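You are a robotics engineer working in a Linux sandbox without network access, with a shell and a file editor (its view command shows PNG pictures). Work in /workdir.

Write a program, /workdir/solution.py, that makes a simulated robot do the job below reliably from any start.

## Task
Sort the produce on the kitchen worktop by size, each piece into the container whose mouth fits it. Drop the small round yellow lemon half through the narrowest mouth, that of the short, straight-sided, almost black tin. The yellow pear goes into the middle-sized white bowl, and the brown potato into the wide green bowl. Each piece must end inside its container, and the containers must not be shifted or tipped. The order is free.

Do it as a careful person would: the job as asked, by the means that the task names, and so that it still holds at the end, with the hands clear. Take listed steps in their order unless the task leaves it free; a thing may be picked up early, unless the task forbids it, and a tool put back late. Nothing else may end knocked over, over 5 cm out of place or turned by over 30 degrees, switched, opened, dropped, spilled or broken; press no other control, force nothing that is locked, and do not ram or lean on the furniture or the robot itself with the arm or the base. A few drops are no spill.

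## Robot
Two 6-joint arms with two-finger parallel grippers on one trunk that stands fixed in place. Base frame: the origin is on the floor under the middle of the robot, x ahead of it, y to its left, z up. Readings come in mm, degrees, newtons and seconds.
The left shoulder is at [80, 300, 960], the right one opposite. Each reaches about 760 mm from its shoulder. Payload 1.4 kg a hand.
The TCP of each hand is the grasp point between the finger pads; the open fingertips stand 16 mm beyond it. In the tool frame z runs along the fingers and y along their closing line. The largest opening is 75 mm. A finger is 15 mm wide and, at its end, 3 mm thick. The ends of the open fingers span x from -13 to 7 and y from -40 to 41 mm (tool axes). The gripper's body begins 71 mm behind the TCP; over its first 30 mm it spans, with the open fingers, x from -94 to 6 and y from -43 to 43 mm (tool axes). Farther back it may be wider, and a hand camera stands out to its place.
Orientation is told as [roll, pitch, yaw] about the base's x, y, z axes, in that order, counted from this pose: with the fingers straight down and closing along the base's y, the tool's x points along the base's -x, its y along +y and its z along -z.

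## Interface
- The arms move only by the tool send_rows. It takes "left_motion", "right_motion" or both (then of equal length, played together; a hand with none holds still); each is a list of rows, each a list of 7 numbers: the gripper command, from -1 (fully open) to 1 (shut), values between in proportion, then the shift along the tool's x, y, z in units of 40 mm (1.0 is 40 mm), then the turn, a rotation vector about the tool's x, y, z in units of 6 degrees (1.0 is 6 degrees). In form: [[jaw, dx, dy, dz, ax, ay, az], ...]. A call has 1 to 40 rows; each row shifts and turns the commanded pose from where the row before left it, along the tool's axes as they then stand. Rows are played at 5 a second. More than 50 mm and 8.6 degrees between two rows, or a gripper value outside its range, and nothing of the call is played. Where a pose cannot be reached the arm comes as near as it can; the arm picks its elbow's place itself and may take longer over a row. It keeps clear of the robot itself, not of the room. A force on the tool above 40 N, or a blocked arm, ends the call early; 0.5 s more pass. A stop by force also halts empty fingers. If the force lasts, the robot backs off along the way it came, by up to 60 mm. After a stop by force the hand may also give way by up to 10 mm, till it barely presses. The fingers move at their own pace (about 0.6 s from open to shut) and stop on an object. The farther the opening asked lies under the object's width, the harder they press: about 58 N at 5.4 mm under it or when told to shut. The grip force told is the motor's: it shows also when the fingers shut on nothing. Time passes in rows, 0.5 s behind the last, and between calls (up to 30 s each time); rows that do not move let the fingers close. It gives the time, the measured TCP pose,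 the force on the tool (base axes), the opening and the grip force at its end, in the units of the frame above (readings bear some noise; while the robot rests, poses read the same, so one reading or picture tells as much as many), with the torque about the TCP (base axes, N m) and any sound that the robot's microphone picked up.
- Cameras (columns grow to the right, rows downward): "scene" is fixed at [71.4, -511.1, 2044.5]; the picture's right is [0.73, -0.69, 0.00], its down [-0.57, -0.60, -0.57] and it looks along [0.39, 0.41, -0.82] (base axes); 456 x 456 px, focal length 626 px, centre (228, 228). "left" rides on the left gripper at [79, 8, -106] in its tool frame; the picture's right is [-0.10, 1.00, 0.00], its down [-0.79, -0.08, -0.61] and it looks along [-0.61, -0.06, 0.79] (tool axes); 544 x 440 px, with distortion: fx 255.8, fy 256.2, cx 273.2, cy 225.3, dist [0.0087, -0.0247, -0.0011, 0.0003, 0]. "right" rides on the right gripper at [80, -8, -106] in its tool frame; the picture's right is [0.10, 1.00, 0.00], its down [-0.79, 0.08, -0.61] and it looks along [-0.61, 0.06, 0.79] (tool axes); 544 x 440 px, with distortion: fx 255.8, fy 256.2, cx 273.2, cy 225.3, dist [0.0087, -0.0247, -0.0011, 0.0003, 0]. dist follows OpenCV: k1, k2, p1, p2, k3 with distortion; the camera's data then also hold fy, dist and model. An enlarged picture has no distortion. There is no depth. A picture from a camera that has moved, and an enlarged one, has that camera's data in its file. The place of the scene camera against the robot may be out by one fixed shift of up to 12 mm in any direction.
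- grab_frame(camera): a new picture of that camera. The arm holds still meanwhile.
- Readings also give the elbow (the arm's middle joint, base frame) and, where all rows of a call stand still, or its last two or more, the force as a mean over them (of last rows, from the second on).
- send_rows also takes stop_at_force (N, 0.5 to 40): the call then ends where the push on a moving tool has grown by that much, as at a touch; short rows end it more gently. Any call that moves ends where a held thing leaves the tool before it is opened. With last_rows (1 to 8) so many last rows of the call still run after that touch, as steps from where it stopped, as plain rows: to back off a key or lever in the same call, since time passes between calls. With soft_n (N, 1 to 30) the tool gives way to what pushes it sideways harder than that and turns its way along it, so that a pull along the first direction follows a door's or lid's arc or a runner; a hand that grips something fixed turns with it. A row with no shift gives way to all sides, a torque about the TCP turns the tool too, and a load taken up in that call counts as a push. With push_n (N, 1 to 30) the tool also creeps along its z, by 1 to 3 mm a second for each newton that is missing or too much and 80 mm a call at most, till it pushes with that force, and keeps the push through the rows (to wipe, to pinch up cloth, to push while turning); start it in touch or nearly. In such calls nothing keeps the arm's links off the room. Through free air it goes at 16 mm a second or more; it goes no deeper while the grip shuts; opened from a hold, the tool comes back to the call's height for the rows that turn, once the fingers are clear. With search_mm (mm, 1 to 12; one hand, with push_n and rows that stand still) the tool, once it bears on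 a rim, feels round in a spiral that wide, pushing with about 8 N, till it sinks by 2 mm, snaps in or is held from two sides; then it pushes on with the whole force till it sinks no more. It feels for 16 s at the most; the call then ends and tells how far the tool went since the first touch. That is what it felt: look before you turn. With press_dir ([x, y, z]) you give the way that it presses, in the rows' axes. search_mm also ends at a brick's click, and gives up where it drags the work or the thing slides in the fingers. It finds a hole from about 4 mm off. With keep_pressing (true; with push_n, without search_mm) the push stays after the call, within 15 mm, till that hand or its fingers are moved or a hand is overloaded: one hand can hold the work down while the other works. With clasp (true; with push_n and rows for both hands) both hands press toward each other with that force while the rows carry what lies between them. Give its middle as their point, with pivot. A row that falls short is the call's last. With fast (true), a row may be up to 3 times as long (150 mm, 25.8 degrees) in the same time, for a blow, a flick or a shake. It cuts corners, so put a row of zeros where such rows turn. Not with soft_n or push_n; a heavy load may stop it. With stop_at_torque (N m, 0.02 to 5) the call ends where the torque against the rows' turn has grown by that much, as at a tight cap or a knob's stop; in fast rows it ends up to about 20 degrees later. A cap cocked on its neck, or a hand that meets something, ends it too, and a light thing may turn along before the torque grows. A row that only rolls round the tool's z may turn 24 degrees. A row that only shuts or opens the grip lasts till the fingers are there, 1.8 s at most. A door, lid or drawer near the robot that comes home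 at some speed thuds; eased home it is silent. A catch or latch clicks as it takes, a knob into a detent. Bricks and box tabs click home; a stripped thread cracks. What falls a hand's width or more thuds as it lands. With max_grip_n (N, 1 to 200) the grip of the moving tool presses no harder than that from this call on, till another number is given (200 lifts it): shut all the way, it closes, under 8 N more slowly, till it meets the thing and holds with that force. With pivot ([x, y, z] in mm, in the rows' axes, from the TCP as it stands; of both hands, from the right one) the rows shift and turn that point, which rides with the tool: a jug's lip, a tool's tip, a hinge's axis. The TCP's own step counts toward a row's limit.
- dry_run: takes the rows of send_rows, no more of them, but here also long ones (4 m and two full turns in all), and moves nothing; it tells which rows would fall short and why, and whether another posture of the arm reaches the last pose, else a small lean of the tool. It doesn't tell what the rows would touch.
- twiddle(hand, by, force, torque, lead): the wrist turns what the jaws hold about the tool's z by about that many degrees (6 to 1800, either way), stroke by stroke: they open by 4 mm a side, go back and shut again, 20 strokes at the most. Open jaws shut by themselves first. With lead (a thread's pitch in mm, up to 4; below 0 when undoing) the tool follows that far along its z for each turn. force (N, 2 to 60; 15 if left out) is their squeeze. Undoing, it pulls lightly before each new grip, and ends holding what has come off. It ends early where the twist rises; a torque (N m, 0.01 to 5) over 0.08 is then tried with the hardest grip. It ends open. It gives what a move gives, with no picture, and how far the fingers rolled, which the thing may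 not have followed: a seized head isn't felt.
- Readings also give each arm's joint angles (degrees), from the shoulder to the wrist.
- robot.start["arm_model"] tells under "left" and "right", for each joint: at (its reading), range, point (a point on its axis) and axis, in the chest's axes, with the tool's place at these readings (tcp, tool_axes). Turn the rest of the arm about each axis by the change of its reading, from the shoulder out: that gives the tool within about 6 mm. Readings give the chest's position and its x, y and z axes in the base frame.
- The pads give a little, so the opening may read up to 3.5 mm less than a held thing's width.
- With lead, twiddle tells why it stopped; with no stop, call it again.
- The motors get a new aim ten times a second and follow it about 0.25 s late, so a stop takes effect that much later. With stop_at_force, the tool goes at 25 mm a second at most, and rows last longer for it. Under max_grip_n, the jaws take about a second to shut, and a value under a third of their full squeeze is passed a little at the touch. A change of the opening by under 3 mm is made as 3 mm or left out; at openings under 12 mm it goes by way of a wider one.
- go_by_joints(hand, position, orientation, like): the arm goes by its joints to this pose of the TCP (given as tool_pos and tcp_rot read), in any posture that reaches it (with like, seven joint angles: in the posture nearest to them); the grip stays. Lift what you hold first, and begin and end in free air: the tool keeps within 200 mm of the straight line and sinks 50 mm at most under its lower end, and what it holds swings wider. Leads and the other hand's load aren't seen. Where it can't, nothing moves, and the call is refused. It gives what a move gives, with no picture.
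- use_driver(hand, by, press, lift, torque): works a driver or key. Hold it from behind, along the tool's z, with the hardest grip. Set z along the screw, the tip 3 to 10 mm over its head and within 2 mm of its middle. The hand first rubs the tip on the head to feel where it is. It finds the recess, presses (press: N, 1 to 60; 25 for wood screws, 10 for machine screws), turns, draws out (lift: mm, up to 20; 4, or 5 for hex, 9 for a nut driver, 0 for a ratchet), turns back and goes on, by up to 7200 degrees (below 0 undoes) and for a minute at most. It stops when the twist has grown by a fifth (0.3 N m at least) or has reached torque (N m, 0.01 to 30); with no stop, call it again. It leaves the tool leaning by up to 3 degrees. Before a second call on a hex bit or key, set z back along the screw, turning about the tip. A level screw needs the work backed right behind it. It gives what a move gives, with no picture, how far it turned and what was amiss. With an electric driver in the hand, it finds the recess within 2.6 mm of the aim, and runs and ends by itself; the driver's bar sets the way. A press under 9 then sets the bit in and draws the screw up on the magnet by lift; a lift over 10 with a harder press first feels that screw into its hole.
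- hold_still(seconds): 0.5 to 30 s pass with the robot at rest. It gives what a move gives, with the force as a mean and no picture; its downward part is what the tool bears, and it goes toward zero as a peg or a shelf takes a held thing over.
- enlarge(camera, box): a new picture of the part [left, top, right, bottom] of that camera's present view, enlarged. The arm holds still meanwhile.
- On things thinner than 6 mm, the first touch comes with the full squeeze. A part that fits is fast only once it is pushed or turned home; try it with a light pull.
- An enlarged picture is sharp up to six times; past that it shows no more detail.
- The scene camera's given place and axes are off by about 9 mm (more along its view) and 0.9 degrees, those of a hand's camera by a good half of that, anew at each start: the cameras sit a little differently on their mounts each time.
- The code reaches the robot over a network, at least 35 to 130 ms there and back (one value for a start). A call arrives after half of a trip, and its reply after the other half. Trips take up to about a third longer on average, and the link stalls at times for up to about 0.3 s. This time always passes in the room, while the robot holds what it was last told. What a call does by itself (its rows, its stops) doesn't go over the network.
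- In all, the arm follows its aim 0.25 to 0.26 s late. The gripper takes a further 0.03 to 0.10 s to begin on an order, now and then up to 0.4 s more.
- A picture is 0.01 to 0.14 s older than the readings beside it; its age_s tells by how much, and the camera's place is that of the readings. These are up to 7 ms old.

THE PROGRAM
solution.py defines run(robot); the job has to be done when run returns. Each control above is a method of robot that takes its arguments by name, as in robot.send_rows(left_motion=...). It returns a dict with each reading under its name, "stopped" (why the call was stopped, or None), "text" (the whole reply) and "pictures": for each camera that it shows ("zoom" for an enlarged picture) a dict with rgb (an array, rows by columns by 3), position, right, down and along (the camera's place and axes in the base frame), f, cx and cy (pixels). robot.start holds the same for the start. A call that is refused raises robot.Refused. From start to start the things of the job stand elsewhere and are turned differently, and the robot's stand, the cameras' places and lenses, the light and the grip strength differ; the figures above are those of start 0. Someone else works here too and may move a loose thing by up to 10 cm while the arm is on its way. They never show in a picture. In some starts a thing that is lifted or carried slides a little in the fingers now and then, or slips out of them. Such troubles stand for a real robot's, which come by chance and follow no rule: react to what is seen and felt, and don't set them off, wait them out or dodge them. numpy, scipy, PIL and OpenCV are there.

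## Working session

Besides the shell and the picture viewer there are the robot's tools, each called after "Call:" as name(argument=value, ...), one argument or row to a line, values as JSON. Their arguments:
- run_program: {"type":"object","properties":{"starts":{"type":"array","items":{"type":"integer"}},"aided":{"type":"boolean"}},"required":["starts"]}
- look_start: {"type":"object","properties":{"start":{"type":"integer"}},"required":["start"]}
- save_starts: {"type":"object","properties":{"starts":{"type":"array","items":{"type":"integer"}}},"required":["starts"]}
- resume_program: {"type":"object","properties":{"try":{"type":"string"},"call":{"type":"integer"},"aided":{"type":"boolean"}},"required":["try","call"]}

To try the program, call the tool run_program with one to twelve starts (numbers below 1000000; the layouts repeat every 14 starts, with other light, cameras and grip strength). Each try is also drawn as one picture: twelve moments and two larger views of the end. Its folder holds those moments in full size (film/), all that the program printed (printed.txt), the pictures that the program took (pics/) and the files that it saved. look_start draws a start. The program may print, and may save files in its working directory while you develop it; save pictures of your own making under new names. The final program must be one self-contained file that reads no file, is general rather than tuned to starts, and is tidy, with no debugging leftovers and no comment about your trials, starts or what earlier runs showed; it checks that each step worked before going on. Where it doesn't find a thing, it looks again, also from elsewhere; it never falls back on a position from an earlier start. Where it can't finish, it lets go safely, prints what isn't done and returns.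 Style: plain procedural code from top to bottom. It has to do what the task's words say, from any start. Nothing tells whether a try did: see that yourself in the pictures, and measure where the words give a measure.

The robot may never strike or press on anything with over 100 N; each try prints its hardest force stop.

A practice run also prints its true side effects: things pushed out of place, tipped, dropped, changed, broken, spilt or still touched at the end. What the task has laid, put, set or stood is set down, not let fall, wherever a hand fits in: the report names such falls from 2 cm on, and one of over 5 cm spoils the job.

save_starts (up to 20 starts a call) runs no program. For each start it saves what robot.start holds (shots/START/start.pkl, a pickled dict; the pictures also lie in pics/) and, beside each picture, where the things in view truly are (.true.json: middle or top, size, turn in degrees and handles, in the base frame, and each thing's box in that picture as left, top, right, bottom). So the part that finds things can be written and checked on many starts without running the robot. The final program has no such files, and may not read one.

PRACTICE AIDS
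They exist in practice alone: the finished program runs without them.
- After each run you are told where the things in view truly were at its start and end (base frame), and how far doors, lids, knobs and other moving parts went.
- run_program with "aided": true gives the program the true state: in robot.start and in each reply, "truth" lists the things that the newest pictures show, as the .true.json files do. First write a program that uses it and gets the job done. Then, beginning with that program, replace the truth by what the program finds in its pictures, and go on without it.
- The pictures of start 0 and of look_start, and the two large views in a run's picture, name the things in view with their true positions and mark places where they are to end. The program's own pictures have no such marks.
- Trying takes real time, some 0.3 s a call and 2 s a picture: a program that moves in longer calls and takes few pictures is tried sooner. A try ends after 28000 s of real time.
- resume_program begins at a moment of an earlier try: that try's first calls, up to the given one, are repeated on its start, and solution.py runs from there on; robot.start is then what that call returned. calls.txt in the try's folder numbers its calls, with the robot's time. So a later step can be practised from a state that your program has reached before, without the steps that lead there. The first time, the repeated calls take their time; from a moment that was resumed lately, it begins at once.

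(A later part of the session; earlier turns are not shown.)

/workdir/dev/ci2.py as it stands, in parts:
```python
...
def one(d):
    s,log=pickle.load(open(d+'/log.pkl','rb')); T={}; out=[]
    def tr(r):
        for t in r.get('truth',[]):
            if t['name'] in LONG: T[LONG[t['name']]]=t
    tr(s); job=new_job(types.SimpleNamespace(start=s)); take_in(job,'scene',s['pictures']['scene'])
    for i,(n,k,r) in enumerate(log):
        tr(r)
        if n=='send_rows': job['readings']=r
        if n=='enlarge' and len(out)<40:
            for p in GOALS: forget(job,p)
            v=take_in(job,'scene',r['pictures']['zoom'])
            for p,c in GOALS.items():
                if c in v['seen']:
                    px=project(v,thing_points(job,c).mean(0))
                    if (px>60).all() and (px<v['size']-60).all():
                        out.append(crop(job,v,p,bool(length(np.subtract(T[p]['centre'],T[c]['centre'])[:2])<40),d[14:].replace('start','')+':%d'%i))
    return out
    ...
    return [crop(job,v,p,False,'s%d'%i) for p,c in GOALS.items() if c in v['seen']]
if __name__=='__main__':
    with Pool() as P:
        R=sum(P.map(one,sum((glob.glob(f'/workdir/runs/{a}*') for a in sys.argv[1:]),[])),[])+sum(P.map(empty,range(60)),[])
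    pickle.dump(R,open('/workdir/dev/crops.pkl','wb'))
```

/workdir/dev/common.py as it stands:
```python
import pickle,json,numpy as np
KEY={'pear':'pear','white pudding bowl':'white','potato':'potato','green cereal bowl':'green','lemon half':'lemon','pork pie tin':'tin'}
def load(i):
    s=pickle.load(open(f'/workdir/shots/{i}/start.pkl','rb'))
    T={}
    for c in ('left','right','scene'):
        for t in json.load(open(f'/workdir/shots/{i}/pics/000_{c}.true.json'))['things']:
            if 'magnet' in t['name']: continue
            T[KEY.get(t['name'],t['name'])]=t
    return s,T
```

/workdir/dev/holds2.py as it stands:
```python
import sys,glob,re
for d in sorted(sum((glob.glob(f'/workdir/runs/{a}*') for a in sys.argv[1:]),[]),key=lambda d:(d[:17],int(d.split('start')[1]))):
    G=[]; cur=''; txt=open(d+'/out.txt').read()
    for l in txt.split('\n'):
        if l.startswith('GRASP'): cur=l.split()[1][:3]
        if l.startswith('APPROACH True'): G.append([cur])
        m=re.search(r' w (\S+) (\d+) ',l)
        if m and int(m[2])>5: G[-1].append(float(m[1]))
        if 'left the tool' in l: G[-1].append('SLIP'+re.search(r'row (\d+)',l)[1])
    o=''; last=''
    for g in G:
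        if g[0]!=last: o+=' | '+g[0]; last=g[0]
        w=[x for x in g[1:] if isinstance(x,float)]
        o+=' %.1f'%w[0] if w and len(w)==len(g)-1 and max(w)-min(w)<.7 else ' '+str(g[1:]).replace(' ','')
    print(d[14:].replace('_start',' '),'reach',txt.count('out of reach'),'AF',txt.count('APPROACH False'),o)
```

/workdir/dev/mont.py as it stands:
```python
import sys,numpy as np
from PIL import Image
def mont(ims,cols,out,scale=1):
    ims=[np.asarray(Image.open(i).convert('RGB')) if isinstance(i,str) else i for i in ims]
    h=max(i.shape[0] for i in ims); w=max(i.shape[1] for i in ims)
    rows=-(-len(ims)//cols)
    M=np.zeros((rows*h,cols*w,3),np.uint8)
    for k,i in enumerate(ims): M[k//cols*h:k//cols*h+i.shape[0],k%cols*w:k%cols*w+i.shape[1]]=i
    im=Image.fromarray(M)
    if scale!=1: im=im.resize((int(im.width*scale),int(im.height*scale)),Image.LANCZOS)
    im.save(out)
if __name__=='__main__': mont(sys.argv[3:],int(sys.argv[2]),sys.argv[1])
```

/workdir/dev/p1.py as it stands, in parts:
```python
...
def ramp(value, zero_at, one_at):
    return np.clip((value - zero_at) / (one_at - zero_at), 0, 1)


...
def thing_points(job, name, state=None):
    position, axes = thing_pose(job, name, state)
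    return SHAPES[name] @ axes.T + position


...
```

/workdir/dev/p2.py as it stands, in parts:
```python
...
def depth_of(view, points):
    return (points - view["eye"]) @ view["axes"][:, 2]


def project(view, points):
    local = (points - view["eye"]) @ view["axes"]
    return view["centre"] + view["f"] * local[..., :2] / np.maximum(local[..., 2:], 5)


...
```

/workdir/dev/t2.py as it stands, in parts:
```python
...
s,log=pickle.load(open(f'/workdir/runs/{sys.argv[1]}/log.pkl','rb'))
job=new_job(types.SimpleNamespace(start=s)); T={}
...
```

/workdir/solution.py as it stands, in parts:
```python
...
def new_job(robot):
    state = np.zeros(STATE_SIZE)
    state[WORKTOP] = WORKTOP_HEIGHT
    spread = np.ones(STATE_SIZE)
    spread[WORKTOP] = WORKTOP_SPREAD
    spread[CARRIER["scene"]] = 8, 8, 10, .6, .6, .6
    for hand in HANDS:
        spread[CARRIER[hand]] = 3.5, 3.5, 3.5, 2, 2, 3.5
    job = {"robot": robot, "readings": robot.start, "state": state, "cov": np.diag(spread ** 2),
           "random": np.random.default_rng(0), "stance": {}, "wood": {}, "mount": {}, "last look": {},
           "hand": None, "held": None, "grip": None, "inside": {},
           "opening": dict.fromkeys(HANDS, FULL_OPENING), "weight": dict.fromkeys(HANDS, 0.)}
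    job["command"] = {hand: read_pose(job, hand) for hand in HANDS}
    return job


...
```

Call:
run_program(
  starts=[2,20,22,25,26,27],
  aided=true,
)

```text
start 2: the program ran to its end; ended at 357 s after 209 calls; force stops 0; side effects: none; picture: runs/021_start2/film.png
truly, at the start (base frame, mm): pear middle [604.0, 36.0, 969.0], turned 3.0 degrees; white pudding bowl middle [724.0, 31.0, 953.0], turned 3.0 degrees; potato middle [597.0, 175.0, 946.0], turned 3.0 degrees; green cereal bowl middle [706.0, 191.0, 951.0], turned 3.0 degrees; lemon half middle [611.0, -104.0, 936.0], turned 3.0 degrees; pork pie tin middle [730.0, -98.0, 950.0], turned 3.0 degrees; desert magnet middle [448.0, 266.0, 715.0], turned -87.0 degrees; harbour magnet middle [475.0, -291.0, 705.0], turned -87.0 degrees; highlands magnet middle [483.0, -458.0, 714.0], turned -87.0 degrees; castle magnet middle [479.0, -380.0, 661.0], turned -87.0 degrees; forest magnet middle [471.0, -213.0, 651.0], turned -87.0 degrees; glacier magnet middle [457.0, 81.0, 745.0], turned -87.0 degrees; zoo magnet middle [475.0, -291.0, 629.0], turned -87.0 degrees; vineyard magnet middle [441.0, 395.0, 642.0], turned -87.0 degrees; lakes magnet middle [487.0, -539.0, 745.0], turned -87.0 degrees; safari magnet middle [451.0, 204.0, 620.0], turned -87.0 degrees
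truly, at the end (base frame, mm): pear middle [725.0, 28.0, 975.0], turned 9.0 degrees; white pudding bowl middle [724.0, 31.0, 953.0], turned 3.0 degrees; potato middle [713.0, 192.0, 953.0], turned -8.0 degrees; green cereal bowl middle [707.0, 191.0, 951.0], turned 3.0 degrees; lemon half middle [737.0, -104.0, 940.0], turned -112.0 degrees; pork pie tin middle [738.0, -99.0, 950.0], turned 4.0 degrees; desert magnet middle [448.0, 266.0, 715.0], turned -87.0 degrees; harbour magnet middle [475.0, -291.0, 705.0], turned -87.0 degrees; small glass board middle [619.0, 537.0, 917.0], turned 3.0 degrees; glacier magnet middle [457.0, 81.0, 745.0], turned -87.0 degrees; highlands magnet middle [483.0, -458.0, 714.0], turned -87.0 degrees; lakes magnet middle [487.0, -539.0, 745.0], turned -87.0 degrees
in 3

start 20: the program ran to its end; ended at 362 s after 243 calls; force stops 0; side effects: none; picture: runs/021_start20/film.png
truly, at the start (base frame, mm): pear middle [627.0, -9.0, 973.0], turned 0.0 degrees; white pudding bowl middle [747.0, -19.0, 957.0], turned 0.0 degrees; potato middle [626.0, 131.0, 950.0], turned 0.0 degrees; green cereal bowl middle [736.0, 141.0, 954.0], turned 0.0 degrees; lemon half middle [628.0, -149.0, 940.0], turned 0.0 degrees; pork pie tin middle [748.0, -149.0, 954.0], turned 0.0 degrees; harbour magnet middle [484.0, -330.0, 708.0], turned -90.0 degrees; desert magnet middle [481.0, 228.0, 718.0], turned -90.0 degrees; forest magnet middle [483.0, -251.0, 654.0], turned -90.0 degrees; castle magnet middle [484.0, -419.0, 664.0], turned -90.0 degrees; zoo magnet middle [484.0, -330.0, 632.0], turned -90.0 degrees; vineyard magnet middle [481.0, 357.0, 645.0], turned -90.0 degrees; highlands magnet middle [484.0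, -497.0, 717.0], turned -90.0 degrees; glacier magnet middle [482.0, 42.0, 748.0], turned -90.0 degrees; safari magnet middle [482.0, 166.0, 623.0], turned -90.0 degrees; lakes magnet middle [485.0, -578.0, 748.0], turned -90.0 degrees
truly, at the end (base frame, mm): pear middle [745.0, -20.0, 979.0], turned -1.0 degrees; white pudding bowl middle [746.0, -20.0, 957.0], turned 1.0 degrees; potato middle [739.0, 134.0, 956.0], turned -3.0 degrees; green cereal bowl middle [739.0, 140.0, 954.0], turned 1.0 degrees; lemon half middle [612.0, -159.0, 947.0], turned -150.0 degrees; pork pie tin middle [748.0, -149.0, 954.0], turned 0.0 degrees; harbour magnet middle [484.0, -330.0, 708.0], turned -90.0 degrees; desert magnet middle [481.0, 228.0, 718.0], turned -90.0 degrees; small glass board middle [665.0, 491.0, 921.0], turned 0.0 degrees
in 2

start 22: the program ran to its end; ended at 258 s after 156 calls; force stops 0; side effects: none; picture: runs/021_start22/film.png
truly, at the start (base frame, mm): pear middle [630.0, -52.0, 967.0], turned -7.0 degrees; white pudding bowl middle [748.0, -76.0, 951.0], turned -7.0 degrees; potato middle [647.0, 87.0, 944.0], turned -7.0 degrees; green cereal bowl middle [757.0, 84.0, 948.0], turned -7.0 degrees; lemon half middle [614.0, -191.0, 934.0], turned -7.0 degrees; pork pie tin middle [733.0, -205.0, 948.0], turned -7.0 degrees; harbour magnet middle [450.0, -353.0, 703.0], turned -97.0 degrees; desert magnet middle [514.0, 201.0, 713.0], turned -97.0 degrees; forest magnet middle [459.0, -275.0, 649.0], turned -97.0 degrees; zoo magnet middle [450.0, -353.0, 627.0], turned -97.0 degrees; castle magnet middle [439.0, -441.0, 659.0], turned -97.0 degrees; highlands magnet middle [430.0, -519.0, 712.0], turned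 -97.0 degrees; vineyard magnet middle [529.0, 329.0, 640.0], turned -97.0 degrees; fjord magnet middle [459.0, -275.0, 573.0], turned -97.0 degrees; safari magnet middle [507.0, 139.0, 618.0], turned -97.0 degrees; glacier magnet middle [493.0, 16.0, 743.0], turned -97.0 degrees
truly, at the end (base frame, mm): pear middle [742.0, -75.0, 973.0], turned -12.0 degrees; white pudding bowl middle [748.0, -76.0, 951.0], turned -7.0 degrees; potato middle [765.0, 82.0, 953.0], turned -17.0 degrees; green cereal bowl middle [758.0, 84.0, 948.0], turned -7.0 degrees; lemon half middle [731.0, -199.0, 938.0], turned -105.0 degrees; pork pie tin middle [728.0, -206.0, 948.0], turned -7.0 degrees; harbour magnet middle [450.0, -353.0, 703.0], turned -97.0 degrees; desert magnet middle [514.0, 201.0, 713.0], turned -97.0 degrees
in 3

start 25: the program ran to its end; ended at 235 s after 141 calls; force stops 0; side effects: none; picture: runs/021_start25/film.png
truly, at the start (base frame, mm): pear middle [493.0, -388.0, 959.0], turned -38.0 degrees; white pudding bowl middle [581.0, -470.0, 943.0], turned -38.0 degrees; potato middle [579.0, -278.0, 936.0], turned -38.0 degrees; green cereal bowl middle [672.0, -338.0, 941.0], turned -38.0 degrees; lemon half middle [406.0, -498.0, 926.0], turned -38.0 degrees; pork pie tin middle [501.0, -572.0, 940.0], turned -38.0 degrees; harbour magnet middle [181.0, -551.0, 695.0], turned -128.0 degrees; highlands magnet middle [79.0, -682.0, 704.0], turned -128.0 degrees; castle magnet middle [127.0, -621.0, 651.0], turned -128.0 degrees; forest magnet middle [230.0, -489.0, 641.0], turned -128.0 degrees; lakes magnet middle [28.0, -746.0, 735.0], turned -128.0 degrees; zoo magnet middle [181.0, -551.0, 619.0], turned -128.0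 degrees; islands magnet middle [77.0, -685.0, 629.0], turned -128.0 degrees; large glass board middle [530.0, -405.0, 907.0], turned -38.0 degrees; alps magnet middle [27.0, -749.0, 659.0], turned -128.0 degrees; moors magnet middle [128.0, -619.0, 575.0], turned -128.0 degrees
truly, at the end (base frame, mm): pear middle [575.0, -466.0, 965.0], turned -45.0 degrees; white pudding bowl middle [581.0, -470.0, 943.0], turned -38.0 degrees; potato middle [675.0, -338.0, 942.0], turned -2.0 degrees; green cereal bowl middle [672.0, -338.0, 941.0], turned -38.0 degrees; lemon half middle [435.0, -506.0, 926.0], turned 127.0 degrees; pork pie tin middle [501.0, -573.0, 940.0], turned -38.0 degrees; large glass board middle [530.0, -405.0, 907.0], turned -38.0 degrees; glacier magnet middle [411.0, -258.0, 735.0], turned -128.0 degrees
in 2

start 26: the program ran to its end; ended at 434 s after 276 calls; force stops 0; side effects: none; picture: runs/021_start26/film.png
truly, at the start (base frame, mm): pear middle [613.0, -9.0, 958.0], turned 2.0 degrees; white pudding bowl middle [733.0, -14.0, 941.0], turned 2.0 degrees; potato middle [607.0, 131.0, 935.0], turned 2.0 degrees; green cereal bowl middle [717.0, 145.0, 939.0], turned 2.0 degrees; lemon half middle [619.0, -149.0, 924.0], turned 2.0 degrees; pork pie tin middle [739.0, -144.0, 938.0], turned 2.0 degrees; desert magnet middle [459.0, 222.0, 703.0], turned -88.0 degrees; harbour magnet middle [481.0, -335.0, 693.0], turned -88.0 degrees; forest magnet middle [478.0, -256.0, 639.0], turned -88.0 degrees; vineyard magnet middle [453.0, 352.0, 630.0], turned -88.0 degrees; castle magnet middle [485.0, -423.0, 649.0], turned -88.0 degrees; zoo magnet middle [481.0, -335.0, 617.0], turned -88.0 degrees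; highlands magnet middle [488.0, -501.0, 702.0], turned -88.0 degrees; small glass board middle [633.0, 492.0, 906.0], turned 2.0 degrees; glacier magnet middle [466.0, 37.0, 733.0], turned -88.0 degrees; safari magnet middle [461.0, 161.0, 608.0], turned -88.0 degrees
truly, at the end (base frame, mm): pear middle [732.0, -17.0, 964.0], turned 8.0 degrees; white pudding bowl middle [733.0, -14.0, 941.0], turned 2.0 degrees; potato middle [717.0, 148.0, 941.0], turned -13.0 degrees; green cereal bowl middle [717.0, 146.0, 939.0], turned 1.0 degrees; lemon half middle [637.0, -102.0, 926.0], turned 80.0 degrees; pork pie tin middle [739.0, -144.0, 938.0], turned 3.0 degrees; desert magnet middle [459.0, 222.0, 703.0], turned -88.0 degrees; small glass board middle [633.0, 492.0, 906.0], turned 2.0 degrees; harbour magnet middle [481.0, -335.0, 693.0], turned -88.0 degrees
in 2

start 27: the program ran to its end; ended at 219 s after 127 calls; force stops 0; side effects: none; picture: runs/021_start27/film.png
truly, at the start (base frame, mm): pear middle [457.0, -441.0, 956.0], turned -44.0 degrees; white pudding bowl middle [537.0, -531.0, 940.0], turned -44.0 degrees; potato middle [553.0, -340.0, 933.0], turned -44.0 degrees; green cereal bowl middle [640.0, -408.0, 938.0], turned -44.0 degrees; lemon half middle [360.0, -542.0, 923.0], turned -44.0 degrees; pork pie tin middle [447.0, -625.0, 937.0], turned -44.0 degrees; harbour magnet middle [131.0, -573.0, 692.0], turned -134.0 degrees; forest magnet middle [186.0, -516.0, 638.0], turned -134.0 degrees; highlands magnet middle [17.0, -694.0, 701.0], turned -134.0 degrees; castle magnet middle [70.0, -637.0, 648.0], turned -134.0 degrees; large glass board middle [493.0, -461.0, 904.0], turned -44.0 degrees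; zoo magnet middle [131.0, -573.0, 616.0], turned -134.0 degrees; lakes magnet middle [-39.0, -753.0, 732.0], turned -134.0 degrees; islands magnet middle [14.0, -696.0, 626.0], turned -134.0 degrees; glacier magnet middle [388.0, -304.0, 732.0], turned -134.0 degrees; fjord magnet middle [186.0, -516.0, 562.0], turned -134.0 degrees
truly, at the end (base frame, mm): pear middle [529.0, -526.0, 962.0], turned -50.0 degrees; white pudding bowl middle [536.0, -531.0, 940.0], turned -43.0 degrees; potato middle [638.0, -407.0, 939.0], turned -7.0 degrees; green cereal bowl middle [640.0, -408.0, 938.0], turned -44.0 degrees; lemon half middle [348.0, -530.0, 931.0], turned 158.0 degrees; pork pie tin middle [448.0, -625.0, 937.0], turned -44.0 degrees; large glass board middle [493.0, -461.0, 904.0], turned -44.0 degrees; glacier magnet middle [388.0, -304.0, 732.0], turned -134.0 degrees; desert magnet middle [516.0, -169.0, 702.0], turned -134.0 degrees
in 2
```

```bash
cd /workdir; for s in 20 25 26 27; do python3 dev/story.py 021_start$s lem 1500; done; python3 dev/holds2.py 021
```

```text
021_start20 lem  T([628,-149,940],0,0) s0:.0([620,-176,915],0)
 Gr h14 t48 AT #33w59.0 DROP2/1/7 LF T([645,-144,940],0,0) s14:.0([643,-154,918],0)
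 Gr h14 t48 AT #52w59.2 DROP2/3/7 LF T([612,-159,947],111,-150) s20:.61 s21:.61 s22:.32 s23:.41 s24:.4 s25:.4 s26:.41 s27:.47 s28:.52 s29:.84([589,-161,953],111)
 Gr h8 t56 s30:.11 s31:.41 s32:.83([593,-168,950],108)
 Gr h9 t56 s33:.17 s34:.17 s35:.09 s36:.06 s37: s38:.0 s39:.65 s40: s41:.35 s42:.36 s43:.36 s44:.4 s45:.73([598,-172,947],82)
 Gr h67 t56 s46:.44 s47:.36 s48:.83([594,-167,950],107)
 Gr h9 t56 s50:.38 AF
 Gr h9 t56 s53:.25 AF
 Gr h9 t56 s55:.57 s56:.22 AF s57:.55
 Gr h9 t56 s58:.49 s59:.33 AF
 Gr h9 t56 s61:.53 s63:.88([588,-43,913],0) AF s64:.01 s65:.37 s66:.83([594,-168,950],108)
 Gr h8 t56 s67:.59 s69:.88([587,-41,914],0) AF s70:.39 s71:.39 s72:.83([594,-167,950],108)
 Gr h8 t56 s73:.51 s74:.33 AF s75:.57
 Gr h9 t56 s76:.51 s77:.16 AF s78:.52
 Gr h9 t56 s79:.46 s80:.23 AF s81:.56
 Gr h9 t56 s82:.52 s84:.85([587,-42,913],0) AF s85:.04 s86:.37 s87:.83([594,-168,950],108)
 Gr h8 t56 s88:.64 s89:.22 AF s90:.61
 Gr h9 t56 s91:.49 s92:.39 s93:.83([594,-168,949],108)
 Gr h8 t56 s94:.61 s96:.91([589,-40,913],0) AF s97:.1 s98:.39 s99:.83([594,-168,949],108)
 Gr h8 t56 s100:.36 s101:.38 s102:.83([594,-168,949],108)
 Gr h8 t56 s103:.39
021_start25 lem  T([406,-498,926],0,-38) s0:.96([426,-488,877],0)
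 Gr h-30 t40 AT #34w58.6 DROP2/2/9 LF T([431,-515,926],0,-38) s14:.0([431,-515,912],0)
 Gr h-30 t40 AT #53w58.2 DROP2/2/5 LF T([435,-506,926],180,127) s20:.02 s21:.01 s22: s23:.53 s24:.01 s25:.45 s26:.19 s27:.46 s28:.01 s29: s30:.3 s31:.33 s32:.36 s33:.23 s34:.08 s35: s36:.22 s37: s38: s39:.57 s40:.04 s41:.38 s42:.27 s43:.3 s44: s45: s46:.37 s47:.01 s48:.4 s49: s50:.43 s51:.27 s52:.3 s53:.08 s54: s55:.37 s56:.01
021_start26 lem  T([619,-149,924],0,2) s0:.94([619,-130,886],0)
 Gr h15 t48 AT #33w58.9 STOP#34slip T([617,-147,924],0,4) s13:.97([618,-146,905],0)
 Gr h15 t48 T([652,-58,924],0,13) s15:.98([655,-54,903],0) AF
 Gr h22 t48 AT #55w58.7 DROP2/1/7 LF T([650,-77,924],0,13) s22:.98([651,-77,906],0)
 Gr h21 t48 AT #75w58.7 DROP2/1/7 LF T([660,-82,924],0,13) s28:.98([662,-82,905],0)
 Gr h20 t48 AT #94w58.5 STOP#95slip T([651,-82,924],0,18) s33:.96([652,-82,906],0)
 Gr h20 t48 AT #128w58.1 T([652,-77,924],0,21) s46:.97([654,-76,905],0)
 Gr h21 t48 AT #146w58.0 STOP#149slip LF T([637,-102,926],147,80) s52: s53: s54:.17 s55:.2 s56:.02 s57:.27 s58:.01 s59:.35 s60:.73([632,-98,936],90)
 Gr h34 t56 s61:.29 s62:.21 s63:.02 s64:.23 s65:.02 s66:.39 s67:.71([630,-99,937],91)
 Gr h37 t56 s68:.33 s69:.2 s70:.01 s71:.25 s72:.02 s73:.42 s74:.71([627,-100,939],143)
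 Gr h-18 t56 s76:.28 AF
 Gr h-22 t56 s79:.27 AF
 Gr h-23 t56 s82:.27 AF
 Gr h-24 t56 s85:.26 AF
 Gr h-24 t56 s88:.27 AF s90:.28 s91:.02 s92:.26 s93:.02 s94:.38 s95:.57 s96:.65 s97:.1 s98:.08 s99:.44 s100: s101:.66 s102: s103:.42
021_start27 lem  T([360,-542,923],0,-44) s0:.0([330,-533,914],0)
 Gr h-39 t40 AT #37w59.0 DROP2/3/7 LF T([348,-530,931],111,158) s15:.51 s16:.39 s17:.44 s18:.48 s19:.6 s20:.53 s21:.53 s22:.47 s23:.04 s24:.51 s25:.44 s26:.43 s27:.33 s28:.36 s29:.01 s30: s31:.4 s32:.39 s33: s34:.53 s35:.64 s36:.39 s37:.51 s38:.53 s39:.02 s40:.46 s41:.38 s42:.0 s43:.54 s44:.64 s45:.38 s46:.54 s47:.39 s48: s49:.33 s50:.4 s51:.0
021 2 reach 0 AF 3  | pea 63.8 | lem 58.5 59.4 [59.9,'SLIP7'] | pot 65.5 | lem 59.1
021 20 reach 0 AF 12  | pea 61.5 | lem 59.0 59.2 | pot 65.3
021 22 reach 0 AF 0  | pea 62.4 | lem 58.8 58.8 | pot 65.1 | lem 56.7
021 25 reach 0 AF 0  | pea 62.4 | lem 58.6 58.2 | pot 65.0
021 26 reach 0 AF 6  | pea 63.8 | lem [58.9,'SLIP8'] 58.7 58.7 [58.5,'SLIP8'] | pot 65.1 | lem [58.1,56.4,56.4,56.4] [58.0,58.0,'SLIP7']
021 27 reach 0 AF 0  | pea 62.1 | lem 59.0 | pot 64.3
```

```bash
cd /workdir && cat dev/ov.py; python3 - <<'EOF'
import cv2,numpy as np
L=[('20',20),('20',29),('20',50),('20',52),('25',21),('25',23),('25',30),('25',31),('26',55),('26',60),('26',61),('26',75),('27',15),('27',19),('27',24),('27',25)]
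ims=[cv2.resize(cv2.imread(f'runs/021_start{s}/o{k:02d}.jpg'),(400,340)) for s,k in L]
cv2.imwrite('dev/v.png',np.vstack([np.hstack(ims[i:i+4]) for i in range(0,16,4)]))
EOF
```

```text
import sys,glob; sys.path.insert(0,'/workdir/dev')
from mont import mont
d=glob.glob(f'/workdir/runs/{sys.argv[1]}')[0] if sys.argv[1]!='r' else '/tmp/replay'
mont([f'{d}/o{int(i):02d}.jpg' for i in sys.argv[2:]],4,'/workdir/dev/v.png',.7)
```

View /workdir/dev/v.png

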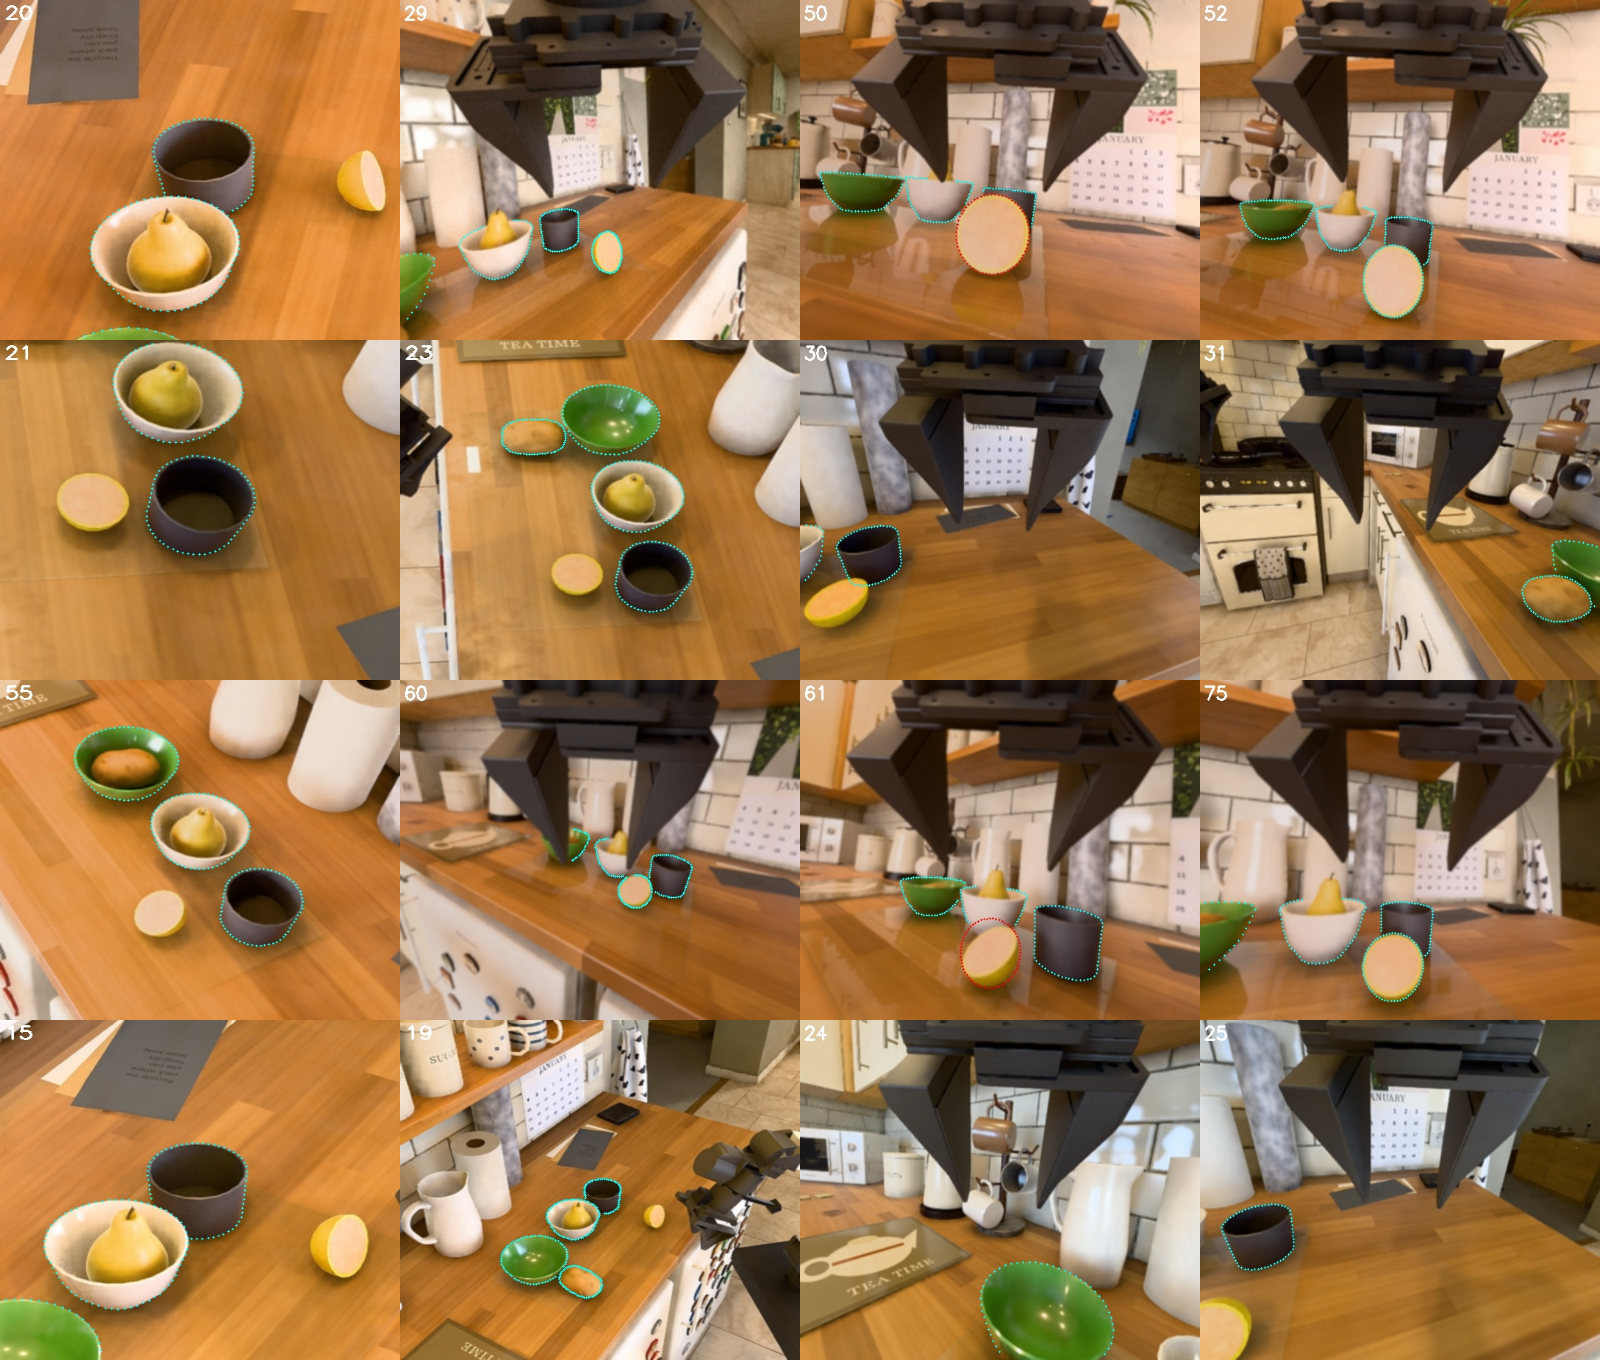

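```bash
cd /workdir && python3 dev/ov.py 021_start20 62 63 69 96; grep -B3 '^LOOK 63' runs/021_start20/out.txt | cut -c1-250; python3 dev/story.py 021_start2 lem 1500;  python3 dev/story.py 021_start22 lem 1500
```

```text
  #159 t254 r n7 at [ 577.4 -173.5  972.9] tilt 57 F [-8 -2 -1] w 74.6 0  
       err [ 2.9 -2.7  1.3] W 0.33
   search lemon half was [0.31 1.  ] 0.88 ([588.0, -43.0, 913.0], 0) T ([612.0, -159.0, 947.0], 111, -150.0)
LOOK 63 right z919.3 [0.7, -3.2, -8.9, 0.9, -1.2, -4.1]  gre 0.71/0.7[3,-6,-4] whi 0.55/0.8[1,-7,-5] tin 0.00/1.0[-1,-8,-4] lem 0.18/0.8[-40,102,-12]
021_start2 lem  T([611,-104,936],0,3) s0:.97([605,-77,897],0)
 Gr h20 t48 AT #33w58.5 DROP2/3/7 LF T([599,-111,938],147,-163) s14:.02 s15:.04 s16:.01 s17:.2 s18:.11 s19:.18 s20:.2 s21:.54 s22:.85([584,-106,952],108)
 Gr h16 t56 s23:.83([587,-107,951],111) s24:.57 AF
 Gr h28 t56 s26:.49 s27:.2 s28:.15 s29:.21 s30:.05 s31:.62 s32:.85([582,-109,953],109)
 Gr h20 t56 s33:.69([603,-104,948],116) s34:.8([591,-106,949],134) AF s35:.81([586,-108,952],144)
 Gr h5 t56 s37:.38 AF
 Gr h4 t56 s39:.5 AT #107w59.4 DROP2/1/7 LF T([640,-103,936],174,-160) s44:.02 s45:.02 s46: s47:.24 s48:.09 s49:.16 s50:.09 s51:.75([644,-99,952],175)
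 Gr h19 t56 AT #143w59.9 STOP#144slip T([637,-99,936],180,-159) s56:.08 s57:.03 s58:.01 s59:.31 s60:.09 s61: s62: s63: s64:.1 s65: s66:.26 s67:.06 s68:.26 s69:.07 s70:.82([641,-96,952],130)
 Gr h333 t56 s72:.84([640,-94,953],179) AT #196w59.1 LT T([737,-104,940],169,-112) s77: c1.57
021_start22 lem  T([614,-191,934],0,-7) s0: s1:.98([612,-171,910],0)
 Gr h11 t48 AT #35w58.8 DROP2/1/6 LF T([636,-194,934],0,-7) s14:.97([636,-193,912],0)
 Gr h11 t48 AT #54w58.8 DROP2/3/7 LF T([624,-221,935],147,-122) s20: s21: s22:.03 s23:.41 s24:.01 s25:.48 s26: s27:.85([619,-223,942],86)
 Gr h340 t56 s28:.85([619,-226,944],110)
 Gr h319 t56 s29:.83([621,-228,942],114)
 Gr h304 t56 s30:.83([620,-230,942],122)
 Gr h72 t56 s31:.25 s32:.42 s33:.01 s34:.45 s35:.01 s36:.85([619,-226,943],85)
 Gr h337 t56 s37:.85([619,-227,944],112)
 Gr h311 t56 s38:.83([621,-231,941],120)
 Gr h68 t56 s39:.28 s40:.19 s41:.01 s42:.02 s43: s44:.0 s45:.68 s46:.3 s47:.56 s48: s49:.33 s50:.0 s51:.4 s52:.01 s53:.85([613,-224,947],103)
 Gr h-18 t56 s54:.81([617,-227,949],110) s55:.4 s56:.61 AT #146w56.7 LT T([731,-199,938],169,-105) s60: c3.95
```

View /workdir/dev/v.png

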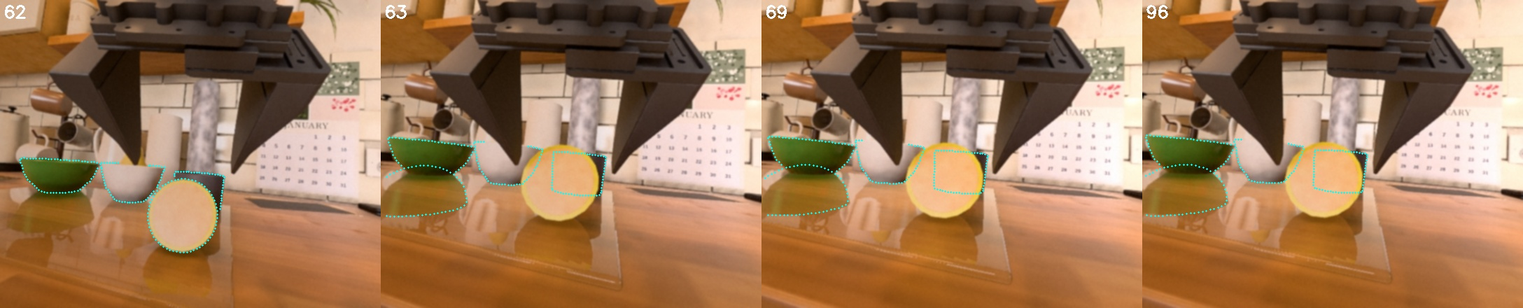

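```bash
cd /workdir && cp solution.py dev/sol021.py && cat > dev/snap.py <<'EOF'
# replays logs with the program that made them; saves (job, camera, picture, truth) at each look -> runs/X/snaps.pkl
import sys,glob,pickle,copy,os
from multiprocessing import Pool
class Replay:
    class Refused(Exception): pass
    def __init__(s,start,log): s.start=start; s.log=iter(log)
    def __getattr__(s,n):
        def f(**k):
            m,_,r=next(s.log); assert m==n,(m,n); return r
        return f
def one(d):
    G={}; exec(open(sys.argv[1]).read(),G); G['cv2'].setNumThreads(1)
    w='/tmp/replay_'+os.path.basename(d); os.makedirs(w,exist_ok=True); os.chdir(w)
    S=[]; g=G['take_in']
    def take_in(job,cam,pic):
        S.append((copy.deepcopy({k:({a:b for a,b in v.items() if a!='pictures'} if k=='readings' else v) for k,v in job.items() if k!='robot'}),cam,pic,copy.deepcopy(G['_T']))); return g(job,cam,pic)
    G['take_in']=take_in
    try: G['run'](Replay(*pickle.load(open(d+'/log.pkl','rb'))))
    except BaseException as e: print(d,repr(e))
    pickle.dump(S,open(d+'/snaps.pkl','wb')); return len(S)
if __name__=='__main__':
    with Pool(2) as P: print(P.map(one,sum((glob.glob(f'/workdir/runs/{a}*') for a in sys.argv[2:]),[]),1))
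EOF
time OMP_NUM_THREADS=1 python3 dev/snap.py /workdir/dev/sol021.py 021
```

```text
in 2
in 2
in 2
in 2
in 3
in 3
[52, 57, 104, 61, 78, 104]
real	1m58.768s
user	3m30.770s
sys	0m1.789s
```

```bash
cd /workdir && cat > dev/fl.py <<'EOF'
import sys,glob,pickle,copy; sys.path.insert(0,'/workdir/dev')
from plan import *
search=lambda *a:(None,0)
C=[]
for d in sorted(glob.glob('/workdir/runs/021*')):
    n=0
    for k,(job,cam,pic,T) in enumerate(pickle.load(open(d+'/snaps.pkl','rb'))):
        t=T['lemon half']
        if t['tilt']<60 or job['held'] or k%2 or n>=8: continue
        v=take_in(job,cam,pic); P=thing_points(job,'tin'); c=np.array(t['centre'])+(P.min(0)+P.max(0))/2-T['tin']['centre']
        px=project(v,c); e=int(48*v['f']/depth_of(v,c)); m=px.astype(int)
        if (m<e).any() or (m>v['size']-e).any() or v['mask'][m[1],m[0]]: continue
        n+=1; C.append((cv2.resize(v['rgb'][m[1]-e:m[1]+e,m[0]-e:m[0]+e],(100,100)),job['wood'][cam],d[-2:]+cam[0]+str(k)))
pickle.dump(C,open('/workdir/dev/fl.pkl','wb')); print(len(C))
EOF
python3 dev/fl.py; cat > /tmp/c.py <<'EOF'
import pickle,cv2,numpy as np
C=pickle.load(open('/workdir/dev/fl.pkl','rb')); ramp=lambda v,a,b:np.clip((v-a)/(b-a),0,1); ims=[]
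for rgb,wood,tag in C:
    r,g,b=np.moveaxis(np.log(rgb+15),2,0); redder,yellower,lighter=r-g-wood[0],g-b-wood[1],g-wood[2]
    yellow=ramp(redder,-.5,-.38)*ramp(yellower,-.5,-.25)*ramp(redder-.05*yellower,-.11,-.16)*ramp(lighter,-.35,0)
    flesh=ramp(redder,-.5,-.38)*ramp(yellower/wood[1],-.8,-.68)*ramp(yellower,0,-.15)*ramp(lighter,.15,.3)
    x=np.clip(rgb,0,255).astype(np.uint8); cv2.putText(x,tag,(1,10),0,.35,(255,255,255))
    ims.append(np.vstack([x,(255*np.dstack([flesh,yellow,0*r])).astype(np.uint8)]))
while len(ims)%16: ims.append(0*ims[0])
cv2.imwrite('/workdir/dev/v.png',np.vstack([np.hstack(ims[i:i+16]) for i in range(0,len(ims),16)])[...,::-1])
EOF
python3 /tmp/c.py
```

```text
45
```

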